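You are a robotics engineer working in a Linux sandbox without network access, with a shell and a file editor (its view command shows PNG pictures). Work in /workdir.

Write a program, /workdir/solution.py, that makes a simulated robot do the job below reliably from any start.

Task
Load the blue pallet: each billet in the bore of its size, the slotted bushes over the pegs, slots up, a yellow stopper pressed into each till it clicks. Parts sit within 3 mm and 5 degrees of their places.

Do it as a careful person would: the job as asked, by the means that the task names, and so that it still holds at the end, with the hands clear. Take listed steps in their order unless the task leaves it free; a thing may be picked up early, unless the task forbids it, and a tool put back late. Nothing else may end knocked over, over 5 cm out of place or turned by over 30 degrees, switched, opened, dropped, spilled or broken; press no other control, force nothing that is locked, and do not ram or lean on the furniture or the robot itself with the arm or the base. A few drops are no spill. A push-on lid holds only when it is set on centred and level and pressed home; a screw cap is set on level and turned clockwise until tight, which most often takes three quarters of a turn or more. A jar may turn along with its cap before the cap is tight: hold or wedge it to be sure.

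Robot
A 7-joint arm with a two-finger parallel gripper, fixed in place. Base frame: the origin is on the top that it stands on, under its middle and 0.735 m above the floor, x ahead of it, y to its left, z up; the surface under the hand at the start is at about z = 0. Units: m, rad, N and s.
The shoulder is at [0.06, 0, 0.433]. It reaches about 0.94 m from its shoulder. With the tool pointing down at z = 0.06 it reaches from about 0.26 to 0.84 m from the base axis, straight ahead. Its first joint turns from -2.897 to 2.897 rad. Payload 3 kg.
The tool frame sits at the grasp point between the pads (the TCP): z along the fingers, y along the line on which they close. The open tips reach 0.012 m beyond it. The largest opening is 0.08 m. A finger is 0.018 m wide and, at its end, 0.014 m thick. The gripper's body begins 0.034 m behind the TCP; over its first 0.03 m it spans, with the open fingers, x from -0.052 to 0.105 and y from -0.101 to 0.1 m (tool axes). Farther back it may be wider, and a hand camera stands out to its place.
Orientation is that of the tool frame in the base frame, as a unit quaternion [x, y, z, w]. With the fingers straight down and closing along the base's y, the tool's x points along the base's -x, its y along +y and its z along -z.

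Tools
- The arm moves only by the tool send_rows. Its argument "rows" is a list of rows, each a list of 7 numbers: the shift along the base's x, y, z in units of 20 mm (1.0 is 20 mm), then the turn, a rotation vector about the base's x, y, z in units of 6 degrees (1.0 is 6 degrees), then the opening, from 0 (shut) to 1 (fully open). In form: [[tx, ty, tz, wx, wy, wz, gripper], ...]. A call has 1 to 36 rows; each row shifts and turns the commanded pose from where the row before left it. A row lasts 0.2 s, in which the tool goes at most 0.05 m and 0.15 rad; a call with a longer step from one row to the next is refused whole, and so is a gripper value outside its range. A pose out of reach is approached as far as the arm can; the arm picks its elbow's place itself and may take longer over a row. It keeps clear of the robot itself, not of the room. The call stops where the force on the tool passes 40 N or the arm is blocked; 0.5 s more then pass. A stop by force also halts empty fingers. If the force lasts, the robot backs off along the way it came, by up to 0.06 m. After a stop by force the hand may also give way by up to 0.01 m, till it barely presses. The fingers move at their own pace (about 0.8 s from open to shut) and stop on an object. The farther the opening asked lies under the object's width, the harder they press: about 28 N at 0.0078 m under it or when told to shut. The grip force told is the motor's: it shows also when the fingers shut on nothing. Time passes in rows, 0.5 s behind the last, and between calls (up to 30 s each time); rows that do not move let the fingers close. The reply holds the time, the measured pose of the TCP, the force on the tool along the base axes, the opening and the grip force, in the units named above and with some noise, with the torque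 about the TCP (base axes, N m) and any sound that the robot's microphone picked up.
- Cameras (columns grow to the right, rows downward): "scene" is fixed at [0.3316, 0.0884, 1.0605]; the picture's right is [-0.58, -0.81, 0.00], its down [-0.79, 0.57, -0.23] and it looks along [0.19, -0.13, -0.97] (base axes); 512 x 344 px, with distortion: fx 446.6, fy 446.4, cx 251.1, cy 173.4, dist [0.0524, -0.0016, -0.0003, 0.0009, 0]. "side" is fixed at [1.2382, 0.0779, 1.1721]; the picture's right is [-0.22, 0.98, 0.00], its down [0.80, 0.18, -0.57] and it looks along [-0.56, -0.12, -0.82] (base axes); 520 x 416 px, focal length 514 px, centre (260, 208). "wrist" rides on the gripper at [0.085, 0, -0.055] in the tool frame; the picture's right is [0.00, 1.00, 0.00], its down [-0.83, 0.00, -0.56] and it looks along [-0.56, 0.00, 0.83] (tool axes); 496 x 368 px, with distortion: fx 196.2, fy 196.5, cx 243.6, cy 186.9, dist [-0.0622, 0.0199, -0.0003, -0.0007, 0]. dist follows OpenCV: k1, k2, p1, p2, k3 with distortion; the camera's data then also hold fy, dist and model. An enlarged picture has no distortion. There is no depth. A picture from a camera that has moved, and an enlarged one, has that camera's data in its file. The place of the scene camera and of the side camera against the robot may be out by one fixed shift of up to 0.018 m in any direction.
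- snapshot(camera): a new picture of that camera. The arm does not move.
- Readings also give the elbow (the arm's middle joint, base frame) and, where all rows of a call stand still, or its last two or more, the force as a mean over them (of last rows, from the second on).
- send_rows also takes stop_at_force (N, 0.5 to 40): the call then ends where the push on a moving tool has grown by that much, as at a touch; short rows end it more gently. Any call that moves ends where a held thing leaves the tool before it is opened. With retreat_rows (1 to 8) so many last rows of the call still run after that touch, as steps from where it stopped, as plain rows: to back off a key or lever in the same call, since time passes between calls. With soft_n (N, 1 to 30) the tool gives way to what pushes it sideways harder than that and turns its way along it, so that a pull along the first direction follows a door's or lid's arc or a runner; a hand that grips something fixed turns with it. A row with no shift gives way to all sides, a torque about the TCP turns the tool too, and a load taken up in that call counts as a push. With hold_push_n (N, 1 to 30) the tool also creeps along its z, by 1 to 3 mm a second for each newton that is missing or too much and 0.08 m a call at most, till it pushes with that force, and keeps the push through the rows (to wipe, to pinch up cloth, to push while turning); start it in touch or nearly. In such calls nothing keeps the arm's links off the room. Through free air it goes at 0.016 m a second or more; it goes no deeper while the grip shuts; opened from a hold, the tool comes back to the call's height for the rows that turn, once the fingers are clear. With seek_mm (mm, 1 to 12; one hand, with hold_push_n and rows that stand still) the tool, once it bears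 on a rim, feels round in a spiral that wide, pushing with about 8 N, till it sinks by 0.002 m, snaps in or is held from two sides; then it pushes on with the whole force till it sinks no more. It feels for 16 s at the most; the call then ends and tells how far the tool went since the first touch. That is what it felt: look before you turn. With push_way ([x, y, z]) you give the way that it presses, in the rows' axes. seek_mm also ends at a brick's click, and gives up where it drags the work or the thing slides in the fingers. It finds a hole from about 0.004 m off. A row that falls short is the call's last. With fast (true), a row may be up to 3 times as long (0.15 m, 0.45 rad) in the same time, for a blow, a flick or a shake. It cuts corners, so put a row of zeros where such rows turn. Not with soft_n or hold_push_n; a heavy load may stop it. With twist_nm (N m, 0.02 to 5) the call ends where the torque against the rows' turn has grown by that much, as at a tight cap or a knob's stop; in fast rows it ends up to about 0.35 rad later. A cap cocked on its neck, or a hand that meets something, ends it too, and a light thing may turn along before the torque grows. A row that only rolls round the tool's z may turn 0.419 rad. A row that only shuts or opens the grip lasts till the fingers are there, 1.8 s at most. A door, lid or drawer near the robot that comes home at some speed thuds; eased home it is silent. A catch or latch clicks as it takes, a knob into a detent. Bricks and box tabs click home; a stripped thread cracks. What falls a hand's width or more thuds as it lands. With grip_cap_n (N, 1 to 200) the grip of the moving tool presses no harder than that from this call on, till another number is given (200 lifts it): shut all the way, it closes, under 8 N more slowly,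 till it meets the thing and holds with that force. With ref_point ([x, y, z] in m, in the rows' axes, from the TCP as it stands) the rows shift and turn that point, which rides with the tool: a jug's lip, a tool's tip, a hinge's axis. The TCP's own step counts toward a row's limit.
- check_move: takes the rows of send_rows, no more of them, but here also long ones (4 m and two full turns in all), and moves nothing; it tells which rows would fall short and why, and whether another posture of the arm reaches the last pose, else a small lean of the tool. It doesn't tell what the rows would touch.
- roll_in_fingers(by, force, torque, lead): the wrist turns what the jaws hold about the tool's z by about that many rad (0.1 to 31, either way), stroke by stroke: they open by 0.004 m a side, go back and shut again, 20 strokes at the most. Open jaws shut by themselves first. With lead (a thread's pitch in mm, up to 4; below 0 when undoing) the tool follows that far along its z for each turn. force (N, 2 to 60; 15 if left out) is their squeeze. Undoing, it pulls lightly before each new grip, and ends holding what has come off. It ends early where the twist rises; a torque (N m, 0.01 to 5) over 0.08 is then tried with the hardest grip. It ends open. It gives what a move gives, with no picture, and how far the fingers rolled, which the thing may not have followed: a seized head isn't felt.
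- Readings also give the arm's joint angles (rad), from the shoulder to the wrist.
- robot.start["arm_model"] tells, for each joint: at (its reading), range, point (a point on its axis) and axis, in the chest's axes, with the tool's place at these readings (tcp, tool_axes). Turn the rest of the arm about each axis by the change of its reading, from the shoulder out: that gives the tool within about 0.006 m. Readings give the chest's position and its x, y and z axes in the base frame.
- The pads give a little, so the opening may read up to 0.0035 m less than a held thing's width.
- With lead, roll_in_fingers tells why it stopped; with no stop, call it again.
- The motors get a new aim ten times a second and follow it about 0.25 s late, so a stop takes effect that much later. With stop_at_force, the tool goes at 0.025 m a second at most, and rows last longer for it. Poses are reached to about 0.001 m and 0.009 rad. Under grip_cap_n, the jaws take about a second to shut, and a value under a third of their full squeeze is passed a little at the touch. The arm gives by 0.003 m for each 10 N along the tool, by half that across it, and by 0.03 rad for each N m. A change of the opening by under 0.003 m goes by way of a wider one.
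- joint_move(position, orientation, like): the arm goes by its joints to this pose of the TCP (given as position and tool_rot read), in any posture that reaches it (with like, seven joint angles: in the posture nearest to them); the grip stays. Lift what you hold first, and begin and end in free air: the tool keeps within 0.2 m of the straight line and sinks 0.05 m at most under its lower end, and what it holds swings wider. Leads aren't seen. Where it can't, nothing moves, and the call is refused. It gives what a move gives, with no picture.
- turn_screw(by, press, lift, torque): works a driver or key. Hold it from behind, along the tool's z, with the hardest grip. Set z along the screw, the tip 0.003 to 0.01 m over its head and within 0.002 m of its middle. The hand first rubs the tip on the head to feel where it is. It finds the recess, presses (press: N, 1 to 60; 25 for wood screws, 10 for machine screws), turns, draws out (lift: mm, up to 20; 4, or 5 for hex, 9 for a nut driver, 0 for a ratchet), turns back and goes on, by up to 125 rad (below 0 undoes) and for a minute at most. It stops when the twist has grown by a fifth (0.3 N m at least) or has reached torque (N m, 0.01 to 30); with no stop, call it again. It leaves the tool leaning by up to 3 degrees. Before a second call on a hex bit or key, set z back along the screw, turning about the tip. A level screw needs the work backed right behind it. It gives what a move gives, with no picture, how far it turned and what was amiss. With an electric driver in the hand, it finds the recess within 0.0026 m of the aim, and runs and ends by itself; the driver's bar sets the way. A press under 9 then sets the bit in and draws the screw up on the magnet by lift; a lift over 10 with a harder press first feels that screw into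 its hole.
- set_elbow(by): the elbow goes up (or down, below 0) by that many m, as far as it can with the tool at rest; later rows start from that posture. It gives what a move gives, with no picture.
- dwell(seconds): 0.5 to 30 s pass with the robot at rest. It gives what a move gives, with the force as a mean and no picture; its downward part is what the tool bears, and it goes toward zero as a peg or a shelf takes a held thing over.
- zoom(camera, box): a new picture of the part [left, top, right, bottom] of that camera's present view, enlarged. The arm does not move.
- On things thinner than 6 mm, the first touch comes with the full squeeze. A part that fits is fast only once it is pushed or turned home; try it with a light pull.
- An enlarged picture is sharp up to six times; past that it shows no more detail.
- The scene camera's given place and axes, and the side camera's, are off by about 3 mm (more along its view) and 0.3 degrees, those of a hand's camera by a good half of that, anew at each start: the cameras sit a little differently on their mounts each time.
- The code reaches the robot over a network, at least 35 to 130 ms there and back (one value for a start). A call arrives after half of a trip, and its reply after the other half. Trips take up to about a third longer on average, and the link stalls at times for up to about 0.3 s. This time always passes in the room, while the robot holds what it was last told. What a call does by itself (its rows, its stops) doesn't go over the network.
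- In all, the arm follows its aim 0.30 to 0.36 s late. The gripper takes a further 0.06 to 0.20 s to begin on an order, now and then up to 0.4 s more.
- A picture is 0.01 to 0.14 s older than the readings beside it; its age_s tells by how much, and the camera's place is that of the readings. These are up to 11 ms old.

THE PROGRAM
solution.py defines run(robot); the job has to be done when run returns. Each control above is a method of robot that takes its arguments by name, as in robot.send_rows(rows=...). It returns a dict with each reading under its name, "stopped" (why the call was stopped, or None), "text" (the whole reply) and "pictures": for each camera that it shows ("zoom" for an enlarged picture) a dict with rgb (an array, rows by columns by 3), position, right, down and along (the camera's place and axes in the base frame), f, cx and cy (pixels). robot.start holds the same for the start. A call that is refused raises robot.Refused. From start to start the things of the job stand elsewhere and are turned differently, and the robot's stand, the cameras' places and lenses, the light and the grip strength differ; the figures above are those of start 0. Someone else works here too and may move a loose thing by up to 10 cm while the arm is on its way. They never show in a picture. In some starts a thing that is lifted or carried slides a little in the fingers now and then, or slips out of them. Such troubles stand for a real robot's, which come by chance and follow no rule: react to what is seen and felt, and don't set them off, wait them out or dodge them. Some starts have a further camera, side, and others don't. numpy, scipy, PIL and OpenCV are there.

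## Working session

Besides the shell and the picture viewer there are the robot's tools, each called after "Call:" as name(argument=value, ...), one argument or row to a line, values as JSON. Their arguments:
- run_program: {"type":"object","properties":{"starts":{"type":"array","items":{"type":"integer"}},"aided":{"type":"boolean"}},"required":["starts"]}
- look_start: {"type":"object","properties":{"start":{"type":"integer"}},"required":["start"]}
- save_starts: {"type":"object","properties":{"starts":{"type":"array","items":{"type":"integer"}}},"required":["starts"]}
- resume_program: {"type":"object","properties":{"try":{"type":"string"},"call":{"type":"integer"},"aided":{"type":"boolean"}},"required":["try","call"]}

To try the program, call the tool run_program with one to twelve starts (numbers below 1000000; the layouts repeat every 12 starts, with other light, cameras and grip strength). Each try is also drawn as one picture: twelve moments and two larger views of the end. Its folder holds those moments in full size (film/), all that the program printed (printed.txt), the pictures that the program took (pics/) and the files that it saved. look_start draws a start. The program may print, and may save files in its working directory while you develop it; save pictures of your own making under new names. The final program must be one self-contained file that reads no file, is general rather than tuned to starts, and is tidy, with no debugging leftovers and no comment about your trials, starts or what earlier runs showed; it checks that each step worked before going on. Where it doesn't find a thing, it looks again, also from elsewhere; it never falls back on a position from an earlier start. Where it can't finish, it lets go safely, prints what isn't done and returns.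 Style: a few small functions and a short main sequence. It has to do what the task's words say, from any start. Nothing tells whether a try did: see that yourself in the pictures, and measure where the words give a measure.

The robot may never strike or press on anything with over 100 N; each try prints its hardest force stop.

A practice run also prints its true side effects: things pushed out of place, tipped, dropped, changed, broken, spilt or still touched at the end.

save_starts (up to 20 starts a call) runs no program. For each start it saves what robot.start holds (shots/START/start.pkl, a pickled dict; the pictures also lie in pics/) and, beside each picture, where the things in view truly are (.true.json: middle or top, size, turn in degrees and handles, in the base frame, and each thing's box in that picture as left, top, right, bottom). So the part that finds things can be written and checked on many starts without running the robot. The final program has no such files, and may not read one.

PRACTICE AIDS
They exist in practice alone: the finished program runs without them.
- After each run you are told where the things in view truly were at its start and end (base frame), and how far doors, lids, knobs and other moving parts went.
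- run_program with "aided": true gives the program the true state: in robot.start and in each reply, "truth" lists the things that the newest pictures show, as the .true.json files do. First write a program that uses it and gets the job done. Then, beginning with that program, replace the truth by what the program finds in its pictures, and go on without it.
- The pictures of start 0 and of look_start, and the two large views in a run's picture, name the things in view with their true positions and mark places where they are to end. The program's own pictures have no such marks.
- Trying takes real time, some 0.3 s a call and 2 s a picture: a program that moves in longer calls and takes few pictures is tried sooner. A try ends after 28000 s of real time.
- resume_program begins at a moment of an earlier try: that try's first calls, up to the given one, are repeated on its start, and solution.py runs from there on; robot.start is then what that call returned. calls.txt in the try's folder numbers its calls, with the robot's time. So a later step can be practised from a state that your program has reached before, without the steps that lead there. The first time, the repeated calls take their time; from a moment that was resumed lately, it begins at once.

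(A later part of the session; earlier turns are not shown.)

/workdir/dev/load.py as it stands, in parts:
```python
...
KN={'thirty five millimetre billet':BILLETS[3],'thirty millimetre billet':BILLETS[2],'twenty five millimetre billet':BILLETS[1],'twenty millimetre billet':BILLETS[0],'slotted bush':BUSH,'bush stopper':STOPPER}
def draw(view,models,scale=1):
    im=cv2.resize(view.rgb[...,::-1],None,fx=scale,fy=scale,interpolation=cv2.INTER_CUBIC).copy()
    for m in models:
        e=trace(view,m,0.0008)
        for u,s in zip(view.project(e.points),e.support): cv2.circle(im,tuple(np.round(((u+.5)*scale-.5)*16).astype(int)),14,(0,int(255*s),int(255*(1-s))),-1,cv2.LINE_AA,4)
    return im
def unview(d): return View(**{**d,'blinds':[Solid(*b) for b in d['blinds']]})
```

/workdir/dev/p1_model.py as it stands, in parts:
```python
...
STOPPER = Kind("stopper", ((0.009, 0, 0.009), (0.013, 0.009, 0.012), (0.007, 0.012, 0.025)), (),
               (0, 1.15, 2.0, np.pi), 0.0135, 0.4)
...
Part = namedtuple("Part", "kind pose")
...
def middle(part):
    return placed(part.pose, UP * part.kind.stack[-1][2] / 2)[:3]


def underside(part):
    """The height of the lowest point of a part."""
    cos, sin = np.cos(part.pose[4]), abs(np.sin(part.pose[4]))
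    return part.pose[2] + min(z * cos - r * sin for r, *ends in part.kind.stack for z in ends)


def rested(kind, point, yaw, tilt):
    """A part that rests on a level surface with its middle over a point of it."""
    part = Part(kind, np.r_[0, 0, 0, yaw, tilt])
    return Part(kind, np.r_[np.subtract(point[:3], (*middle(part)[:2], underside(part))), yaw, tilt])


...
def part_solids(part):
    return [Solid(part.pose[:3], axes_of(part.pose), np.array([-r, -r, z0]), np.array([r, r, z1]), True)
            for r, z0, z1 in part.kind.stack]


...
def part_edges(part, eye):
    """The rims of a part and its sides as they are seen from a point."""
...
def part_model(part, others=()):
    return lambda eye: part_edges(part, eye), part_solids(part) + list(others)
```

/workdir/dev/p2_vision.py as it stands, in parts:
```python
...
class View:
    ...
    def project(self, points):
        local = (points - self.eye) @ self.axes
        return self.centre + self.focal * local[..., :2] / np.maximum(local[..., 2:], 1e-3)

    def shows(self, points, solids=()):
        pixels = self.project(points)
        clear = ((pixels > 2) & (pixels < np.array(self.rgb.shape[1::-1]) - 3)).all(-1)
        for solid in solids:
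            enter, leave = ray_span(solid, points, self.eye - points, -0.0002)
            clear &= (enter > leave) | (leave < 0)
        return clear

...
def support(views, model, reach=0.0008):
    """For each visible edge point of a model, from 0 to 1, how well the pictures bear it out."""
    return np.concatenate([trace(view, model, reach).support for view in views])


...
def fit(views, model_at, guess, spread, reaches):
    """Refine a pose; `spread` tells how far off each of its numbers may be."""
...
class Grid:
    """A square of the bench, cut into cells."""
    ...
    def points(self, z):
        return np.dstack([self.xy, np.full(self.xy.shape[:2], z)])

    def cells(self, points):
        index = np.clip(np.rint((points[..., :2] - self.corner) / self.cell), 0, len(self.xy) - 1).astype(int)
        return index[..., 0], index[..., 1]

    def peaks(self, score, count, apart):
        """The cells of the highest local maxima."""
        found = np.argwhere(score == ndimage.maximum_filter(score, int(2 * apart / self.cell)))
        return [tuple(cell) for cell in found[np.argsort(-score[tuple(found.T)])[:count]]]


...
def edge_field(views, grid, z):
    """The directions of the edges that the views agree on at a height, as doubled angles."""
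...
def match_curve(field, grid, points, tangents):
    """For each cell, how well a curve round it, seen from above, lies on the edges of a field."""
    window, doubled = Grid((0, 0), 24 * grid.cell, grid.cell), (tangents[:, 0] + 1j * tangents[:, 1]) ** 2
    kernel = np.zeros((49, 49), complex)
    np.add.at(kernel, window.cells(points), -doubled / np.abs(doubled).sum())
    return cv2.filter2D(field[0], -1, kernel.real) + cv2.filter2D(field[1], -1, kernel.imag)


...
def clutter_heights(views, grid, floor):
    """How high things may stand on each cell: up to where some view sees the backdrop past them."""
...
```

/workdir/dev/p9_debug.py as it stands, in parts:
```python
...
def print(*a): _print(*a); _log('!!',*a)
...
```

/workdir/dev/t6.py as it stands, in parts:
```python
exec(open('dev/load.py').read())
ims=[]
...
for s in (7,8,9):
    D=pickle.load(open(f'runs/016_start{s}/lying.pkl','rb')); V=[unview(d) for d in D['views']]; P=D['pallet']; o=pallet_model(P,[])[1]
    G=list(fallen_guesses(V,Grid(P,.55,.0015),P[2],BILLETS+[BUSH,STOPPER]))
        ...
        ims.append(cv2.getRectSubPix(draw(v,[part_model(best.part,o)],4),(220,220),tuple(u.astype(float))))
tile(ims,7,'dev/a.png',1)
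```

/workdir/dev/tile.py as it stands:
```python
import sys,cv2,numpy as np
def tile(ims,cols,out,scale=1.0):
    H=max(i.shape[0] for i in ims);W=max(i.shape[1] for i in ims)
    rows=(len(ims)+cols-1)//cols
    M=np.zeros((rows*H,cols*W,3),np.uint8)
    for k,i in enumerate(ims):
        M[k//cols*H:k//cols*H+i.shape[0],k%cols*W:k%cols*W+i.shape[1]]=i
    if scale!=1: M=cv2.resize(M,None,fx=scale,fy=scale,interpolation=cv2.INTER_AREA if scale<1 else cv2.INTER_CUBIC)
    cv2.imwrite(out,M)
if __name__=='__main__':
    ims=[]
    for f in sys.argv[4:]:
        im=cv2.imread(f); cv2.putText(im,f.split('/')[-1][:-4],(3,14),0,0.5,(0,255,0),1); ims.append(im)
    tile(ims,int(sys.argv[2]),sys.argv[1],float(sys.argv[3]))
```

View /workdir/start0/pics/000_scene.png

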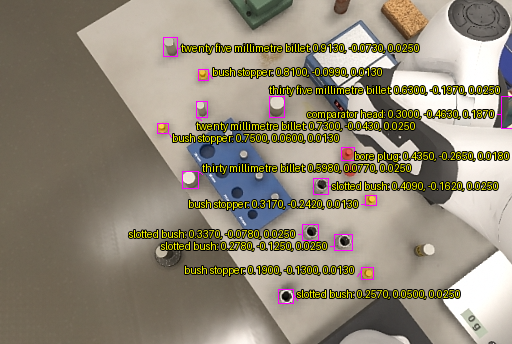

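```bash
cd /workdir; cat > dev/t7.py <<'E'
exec(open('dev/load.py').read())
ims=[]
def shadow_of(view, points, z):
    return view.eye + (points - view.eye) * (z - view.eye[2]) / (points[:, 2:] - view.eye[2])
def guesses(views, grid, floor, kind, tilts):
    centre=grid.xy.mean((0,1))
    for tilt in tilts:
        parts=[rested(kind,(*centre,floor),yaw,tilt) for yaw in np.radians(np.arange(0,360 if 0<tilt<3 else 1,12))]
        z=middle(parts[0])[2]; scores=np.zeros((len(parts),*grid.xy.shape[:2]))
        for view in views:
            field=edge_field([view],grid,z)
            for sc,part in zip(scores,parts):
                p,t=part_edges(part,view.eye); seen=view.shows(p,part_solids(part)); p,t=p[seen],t[seen]
                q=shadow_of(view,p,z); tq=shadow_of(view,p+1e-4*t,z)-q; tq/=np.linalg.norm(tq,axis=1,keepdims=True)
                sc+=match_curve(field,grid,q-np.r_[centre,0],tq)
        for cell in grid.peaks(scores.max(0),3,0.006):
            k=scores[:,cell[0],cell[1]].argmax()
            for turn in (0,np.pi) if 0<tilt<3 else (0,):
                yield rested(kind,(*grid.xy[cell],floor),parts[k].pose[3]+turn,tilt)
for s in (7,8,9):
    D=pickle.load(open(f'runs/016_start{s}/lying.pkl','rb')); P=D['pallet']
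    for t,d in D['close']:
        k=KN[t['name']]; v=unview(d); c=np.array(t['centre'])
        if k is not STOPPER: continue
        res=[]
        for g in guesses([v],Grid(c,0.04,0.0015),P[2],k,(0,1.15,1.57,2.0,np.pi)):
            pose=fit([v],lambda p:part_model(Part(k,p)),g.pose,(.005,.005,0.001,.2,.2 if 0<g.pose[4]<3 else 0),(.003,.002,.001,.0007,.0005))
            res.append((support([v],part_model(Part(k,pose)),0.0005).mean(),pose))
        res.sort(key=lambda r:-r[0]); print(s,t['centre'],t.get('size'),[(round(a,2),round(b[4],2)) for a,b in res[:4]],underside(Part(k,res[0][1]))-P[2],middle(Part(k,res[0][1]))-c)
        u=v.project(c).astype(int); im=draw(v,[part_model(Part(k,res[0][1]))],2); ims.append(im[max(0,2*u[1]-130):2*u[1]+130,max(0,2*u[0]-130):2*u[0]+130])
print(len(ims)); 
ims=[cv2.resize(i,(260,260)) for i in ims]
while len(ims)%5: ims.append(ims[0]*0)
cv2.imwrite('dev/a.png',np.vstack([np.hstack(ims[i:i+5]) for i in range(0,len(ims),5)]))
E
python3 dev/t7.py
```

```text
7 [0.768, 0.041, 0.013] [0.026, 0.026, 0.025] [(np.float64(0.94), np.float64(-0.0)), (np.float64(0.81), np.float64(3.14)), (np.float64(0.47), np.float64(1.12)), (np.float64(0.46), np.float64(2.12))] -0.00010836763666196344 [ 0.0004  0.     -0.0012]
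7 [0.599, -0.192, 0.012] [0.026, 0.026, 0.025] [(np.float64(0.77), np.float64(1.98)), (np.float64(0.58), np.float64(1.65)), (np.float64(0.43), np.float64(1.51)), (np.float64(0.41), np.float64(1.71))] -0.00017383031109433186 [ 0.0005  0.0002 -0.0011]
7 [0.531, -0.123, 0.012] [0.026, 0.026, 0.025] [(np.float64(0.78), np.float64(1.98)), (np.float64(0.53), np.float64(3.14)), (np.float64(0.43), np.float64(1.67)), (np.float64(0.42), np.float64(1.97))] -0.00016058764130660993 [ 0.0001 -0.0003 -0.0011]
8 [0.442, 0.279, 0.013] [0.026, 0.026, 0.025] [(np.float64(0.9), np.float64(-0.0)), (np.float64(0.8), np.float64(3.14)), (np.float64(0.56), np.float64(2.15)), (np.float64(0.51), np.float64(1.08))] 2.345126806048252e-05 [ 0.0007  0.0008 -0.0021]
8 [0.362, 0.244, 0.013] [0.026, 0.026, 0.025] [(np.float64(0.89), np.float64(-0.0)), (np.float64(0.82), np.float64(3.14)), (np.float64(0.52), np.float64(2.13)), (np.float64(0.49), np.float64(1.11))] 3.383262271018173e-05 [ 0.0003  0.0006 -0.0021]
9 [0.461, -0.242, 0.012] [0.026, 0.026, 0.025] [(np.float64(0.72), np.float64(1.98)), (np.float64(0.47), np.float64(1.6)), (np.float64(0.45), np.float64(3.14)), (np.float64(0.45), np.float64(1.5))] -0.00016553002129499446 [-0.0003  0.     -0.0008]
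9 [0.427, 0.089, 0.013] [0.026, 0.026, 0.025] [(np.float64(0.71), np.float64(1.13)), (np.float64(0.46), np.float64(1.47)), (np.float64(0.44), np.float64(1.47)), (np.float64(0.44), np.float64(-0.0))] -5.356844923993246e-05 [-0.0006  0.0003  0.    ]
9 [0.304, -0.163, 0.012] [0.026, 0.026, 0.025] [(np.float64(0.74), np.float64(1.97)), (np.float64(0.55), np.float64(1.64)), (np.float64(0.42), np.float64(1.12)), (np.float64(0.38), np.float64(1.16))] -0.00018254416086274688 [ 0.0004 -0.0001 -0.0008]
8
```

View /workdir/dev/a.png

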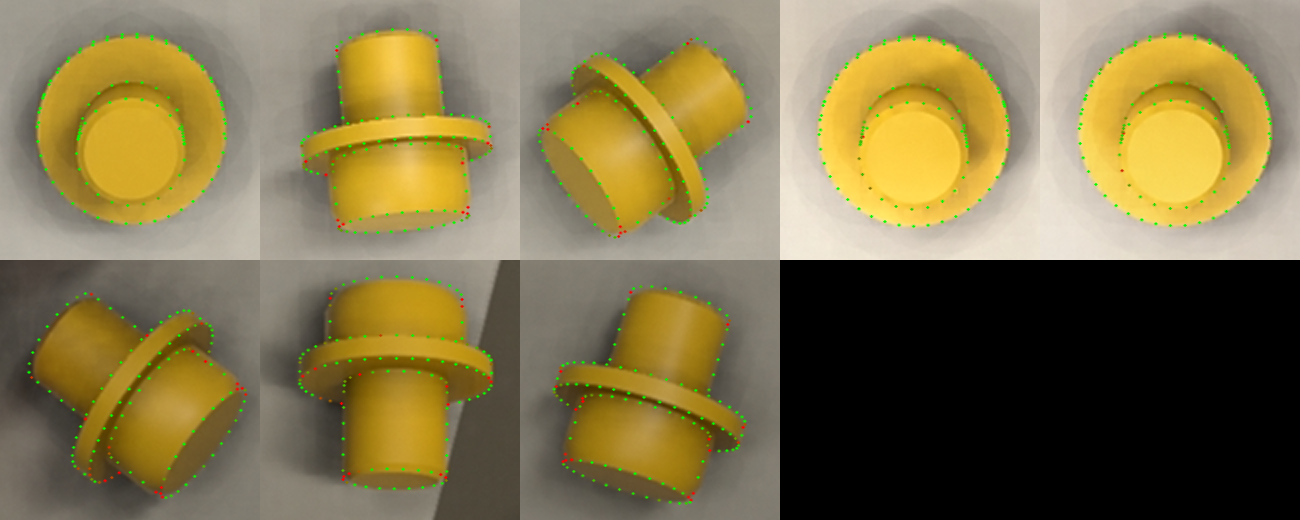

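```bash
cd /workdir; cat > dev/t8.py <<'E'
src=open('dev/t7.py').read(); exec(src[:src.index('for s in (7,8,9)')])
for s in (7,8,9):
    D=pickle.load(open(f'runs/016_start{s}/lying.pkl','rb')); P=D['pallet']; V=[unview(d) for d in D['views']]
    for t,d in D['close']:
        k=KN[t['name']]; v=unview(d); c=np.array(t['centre'])
        out='%d %s z%.3f'%(s,k.name[:4],c[2])
        VV=[w for w in V if w.shows(c)]
        for views,rs in (([v],(.003,.002,.001,.0007)),(VV,(.003,.002,.001))):
            res=[]; t0=time.time()
            for g in guesses(views,Grid(c+(.01,.013,0),0.06,0.0015),P[2],k,k.rests):
                pose=fit(views,lambda p:part_model(Part(k,p)),g.pose,(.005,.005,0.,.2,0),rs)
                h=support(views,part_model(Part(k,pose)),0.0008)
                res.append((h.mean(),pose,(h-.4).sum()))
            res.sort(key=lambda r:-r[2]); b=res[0]
            nx=next((r for r in res if np.linalg.norm(r[1][:3]-b[1][:3])>.004),b)
            out+=' | n%d %.1fs sup %.2f ev %d (next %.2f %d) yaw %d tilt %.1f err %.1f'%(len(views),time.time()-t0,b[0],b[2],nx[0],nx[2],np.degrees(b[1][3])%360,b[1][4],1000*np.linalg.norm(middle(Part(k,b[1]))-c))
            if len(views)==1 and k is not STOPPER:
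                u=v.project(c).astype(int); im=draw(v,[part_model(Part(k,b[1]))],1); ims.append(im[max(0,u[1]-150):u[1]+150,max(0,u[0]-150):u[0]+150])
        print(out)
ims=[cv2.resize(i,(260,260)) for i in ims]
while len(ims)%5: ims.append(ims[0]*0)
cv2.imwrite('dev/a.png',np.vstack([np.hstack(ims[i:i+5]) for i in range(0,len(ims),5)]))
E
python3 dev/t8.py
```

```text
7 35 m z0.017 | n1 0.1s sup 0.84 ev 57 (next 0.84 57) yaw 25 tilt 1.6 err 0.4 | n4 0.4s sup 0.55 ev 76 (next 0.55 76) yaw 11 tilt 1.6 err 23.4
7 30 m z0.015 | n1 0.1s sup 0.90 ev 61 (next 0.90 61) yaw 313 tilt 1.6 err 0.7 | n6 0.6s sup 0.66 ev 176 (next 0.66 176) yaw 312 tilt 1.6 err 1.0
7 25 m z0.012 | n1 0.1s sup 0.86 ev 50 (next 0.86 50) yaw 174 tilt 1.6 err 0.3 | n4 0.3s sup 0.60 ev 86 (next 0.60 86) yaw 204 tilt 1.6 err 45.7
7 slot z0.015 | n1 0.2s sup 0.77 ev 54 (next 0.55 22) yaw 90 tilt 1.6 err 0.9 | n6 0.8s sup 0.41 ev 7 (next 0.39 -15) yaw 0 tilt 1.6 err 8.2
7 slot z0.015 | n1 0.2s sup 0.73 ev 68 (next 0.58 37) yaw 310 tilt 1.6 err 0.9 | n4 0.5s sup 0.55 ev 120 (next 0.51 93) yaw 311 tilt 1.6 err 0.8
7 slot z0.015 | n1 0.2s sup 0.68 ev 55 (next 0.54 27) yaw 344 tilt 1.6 err 1.1 | n6 0.8s sup 0.52 ev 134 (next 0.47 76) yaw 346 tilt 1.6 err 1.2
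7 stop z0.013 | n1 0.3s sup 0.95 ev 58 (next 0.84 50) yaw 359 tilt -0.0 err 1.2 | n4 1.0s sup 0.75 ev 159 (next 0.75 154) yaw 0 tilt 3.1 err 1.5
7 stop z0.012 | n1 0.3s sup 0.79 ev 49 (next 0.45 6) yaw 166 tilt 2.0 err 1.2 | n4 1.0s sup 0.46 ev 32 (next 0.46 24) yaw 253 tilt 1.1 err 65.6
7 stop z0.012 | n1 0.3s sup 0.80 ev 49 (next 0.63 25) yaw 108 tilt 2.0 err 1.1 | n6 1.4s sup 0.49 ev 52 (next 0.43 20) yaw 0 tilt -0.0 err 5.4
8 30 m z0.015 | n1 0.1s sup 0.89 ev 59 (next 0.89 59) yaw 228 tilt 1.6 err 1.7 | n4 0.4s sup 0.66 ev 125 (next 0.66 125) yaw 48 tilt 1.6 err 2.3
8 25 m z0.013 | n1 0.1s sup 0.52 ev 13 (next 0.52 12) yaw 156 tilt 1.6 err 4.0 | n5 0.5s sup 0.67 ev 137 (next 0.67 137) yaw 327 tilt 1.6 err 2.5
8 slot z0.015 | n1 0.2s sup 0.69 ev 59 (next 0.51 23) yaw 49 tilt 1.6 err 3.0 | n4 0.5s sup 0.55 ev 123 (next 0.50 79) yaw 49 tilt 1.6 err 2.5
8 slot z0.015 | n1 0.2s sup 0.62 ev 44 (next 0.50 20) yaw 23 tilt 1.6 err 6.0 | n4 0.5s sup 0.55 ev 124 (next 0.50 83) yaw 22 tilt 1.6 err 2.2
8 slot z0.015 | n1 0.2s sup 0.72 ev 64 (next 0.56 31) yaw 88 tilt 1.6 err 3.0 | n4 0.5s sup 0.48 ev 63 (next 0.46 47) yaw 96 tilt 1.6 err 2.2
8 stop z0.013 | n1 0.3s sup 0.91 ev 55 (next 0.83 48) yaw 360 tilt -0.0 err 2.4 | n6 1.4s sup 0.67 ev 178 (next 0.63 158) yaw 359 tilt 0.0 err 2.5
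8 stop z0.013 | n1 0.3s sup 0.90 ev 53 (next 0.84 50) yaw 0 tilt -0.0 err 2.3 | n6 1.4s sup 0.68 ev 186 (next 0.64 164) yaw 360 tilt 0.0 err 2.6
9 30 m z0.015 | n1 0.1s sup 0.80 ev 48 (next 0.79 48) yaw 122 tilt 1.6 err 1.0 | n3 0.3s sup 0.70 ev 104 (next 0.70 104) yaw 122 tilt 1.6 err 0.8
9 20 m z0.010 | n1 0.1s sup 0.68 ev 27 (next 0.67 26) yaw 170 tilt 1.6 err 1.4 | n6 0.5s sup 0.64 ev 128 (next 0.64 128) yaw 346 tilt 1.6 err 1.0
9 slot z0.015 | n1 0.2s sup 0.71 ev 63 (next 0.57 34) yaw 302 tilt 1.6 err 0.6 | n5 0.6s sup 0.45 ev 48 (next 0.41 5) yaw 311 tilt 1.6 err 3.9
9 slot z0.015 | n1 0.1s sup 0.68 ev 57 (next 0.55 29) yaw 338 tilt 1.6 err 2.1 | n6 0.8s sup 0.47 ev 83 (next 0.45 51) yaw 337 tilt 1.6 err 0.8
9 slot z0.015 | n1 0.2s sup 0.70 ev 59 (next 0.56 31) yaw 312 tilt 1.6 err 2.0 | n3 0.4s sup 0.52 ev 68 (next 0.48 43) yaw 312 tilt 1.6 err 0.5
9 stop z0.012 | n1 0.3s sup 0.75 ev 42 (next 0.52 14) yaw 205 tilt 2.0 err 0.8 | n5 1.1s sup 0.67 ev 121 (next 0.52 63) yaw 359 tilt 3.1 err 35.9
9 stop z0.013 | n1 0.3s sup 0.73 ev 39 (next 0.54 14) yaw 12 tilt 1.1 err 0.7 | n6 1.3s sup 0.41 ev 4 (next 0.40 1) yaw 360 tilt 0.0 err 1.4
9 stop z0.012 | n1 0.3s sup 0.77 ev 46 (next 0.46 7) yaw 128 tilt 2.0 err 1.0 | n4 0.9s sup 0.45 ev 21 (next 0.44 19) yaw 227 tilt 1.1 err 47.6
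```

View /workdir/dev/a.png

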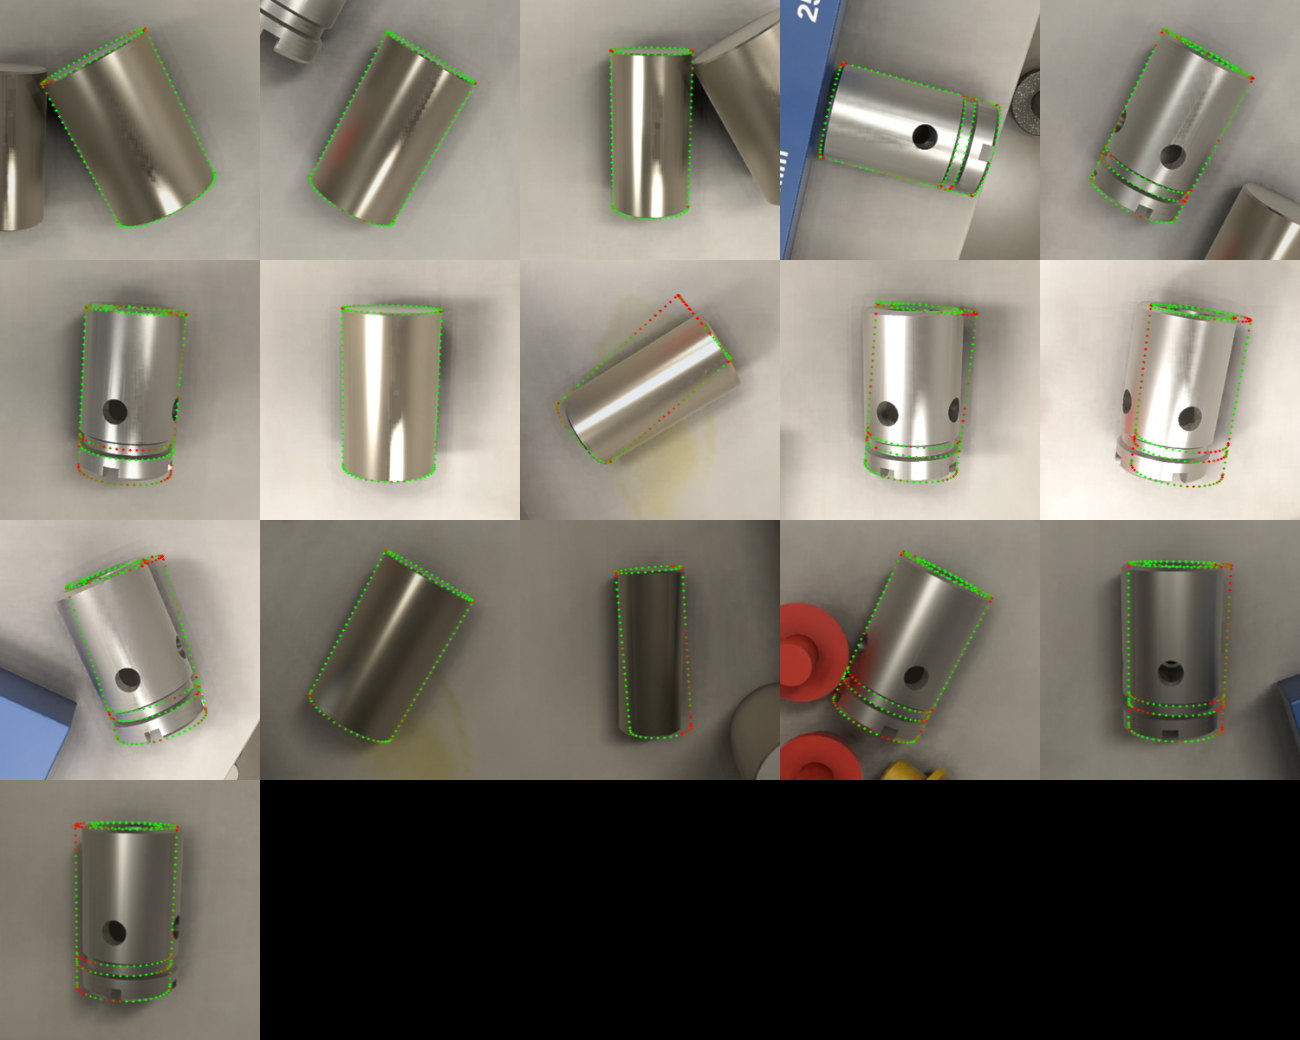

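```bash
cd /workdir; cat > dev/t9.py <<'E'
exec(open('dev/load.py').read())
ims=[]
for s in (7,8,9):
    D=pickle.load(open(f'runs/016_start{s}/lying.pkl','rb')); P=D['pallet']; V=[unview(d) for d in D['views']]
    g=Grid(P,.55,.004); H=clutter_heights(V,g,P[2])
    im=cv2.applyColorMap(np.clip((H-P[2])/0.2*255*2,0,255).astype(np.uint8),cv2.COLORMAP_JET); im[H<=P[2]]=255
    im=cv2.resize(im,None,fx=2,fy=2,interpolation=cv2.INTER_NEAREST)
    for t in D['truth']:
        i,j=g.cells(np.array(t['centre'])); cv2.circle(im,(int(2*j),int(2*i)),14,(0,0,0) if t['centre'][2]>0.02 else (255,0,255),1)
    ims.append(im[::-1,::-1])
cv2.imwrite('dev/a.png',np.hstack(ims))
E
python3 dev/t9.py; python3 - <<'E'
import pickle
st=pickle.load(open('/workdir/shots/0/start.pkl','rb'))
m=st['arm_model']
print(m if not isinstance(m,dict) else {k:v for k,v in m.items()})
E
```

```text
{'at': [-0.68609, -0.04747, -0.00175, 2.50175, -0.00017, 0.68731, -0.68818], 'range': [[-2.86234, 2.86234], [-1.72788, 1.72788], [-2.86234, 2.86234], [0.10472, 3.03687], [-2.86234, 2.86234], [-0.57596, 3.12414], [-3.64774, 2.07694]], 'point': [[0.06, 0.0, 0.0], [0.06, 0.0, 0.0], [0.0484, 0.0095, 0.3157], [0.1121, -0.0428, 0.3196], [0.3496, -0.238, 0.0751], [0.3496, -0.238, 0.0751], [0.4176, -0.2938, -0.0319]], 'axis': [[0.0, 0.0, 1.0], [0.6335, 0.7737, 0.0], [-0.0367, 0.0301, 0.9989], [0.6349, 0.7726, 0.0001], [0.4902, -0.4027, -0.773], [0.6348, 0.7727, 0.0], [0.0, -0.0001, -1.0]], 'slides': [False, False, False, False, False, False, False], 'tcp': [0.4176, -0.2938, -0.1319], 'tool_axes': [[-1.0, -0.0005, 0.0], [-0.0005, 1.0, -0.0001], [0.0, -0.0001, -1.0]]}
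```

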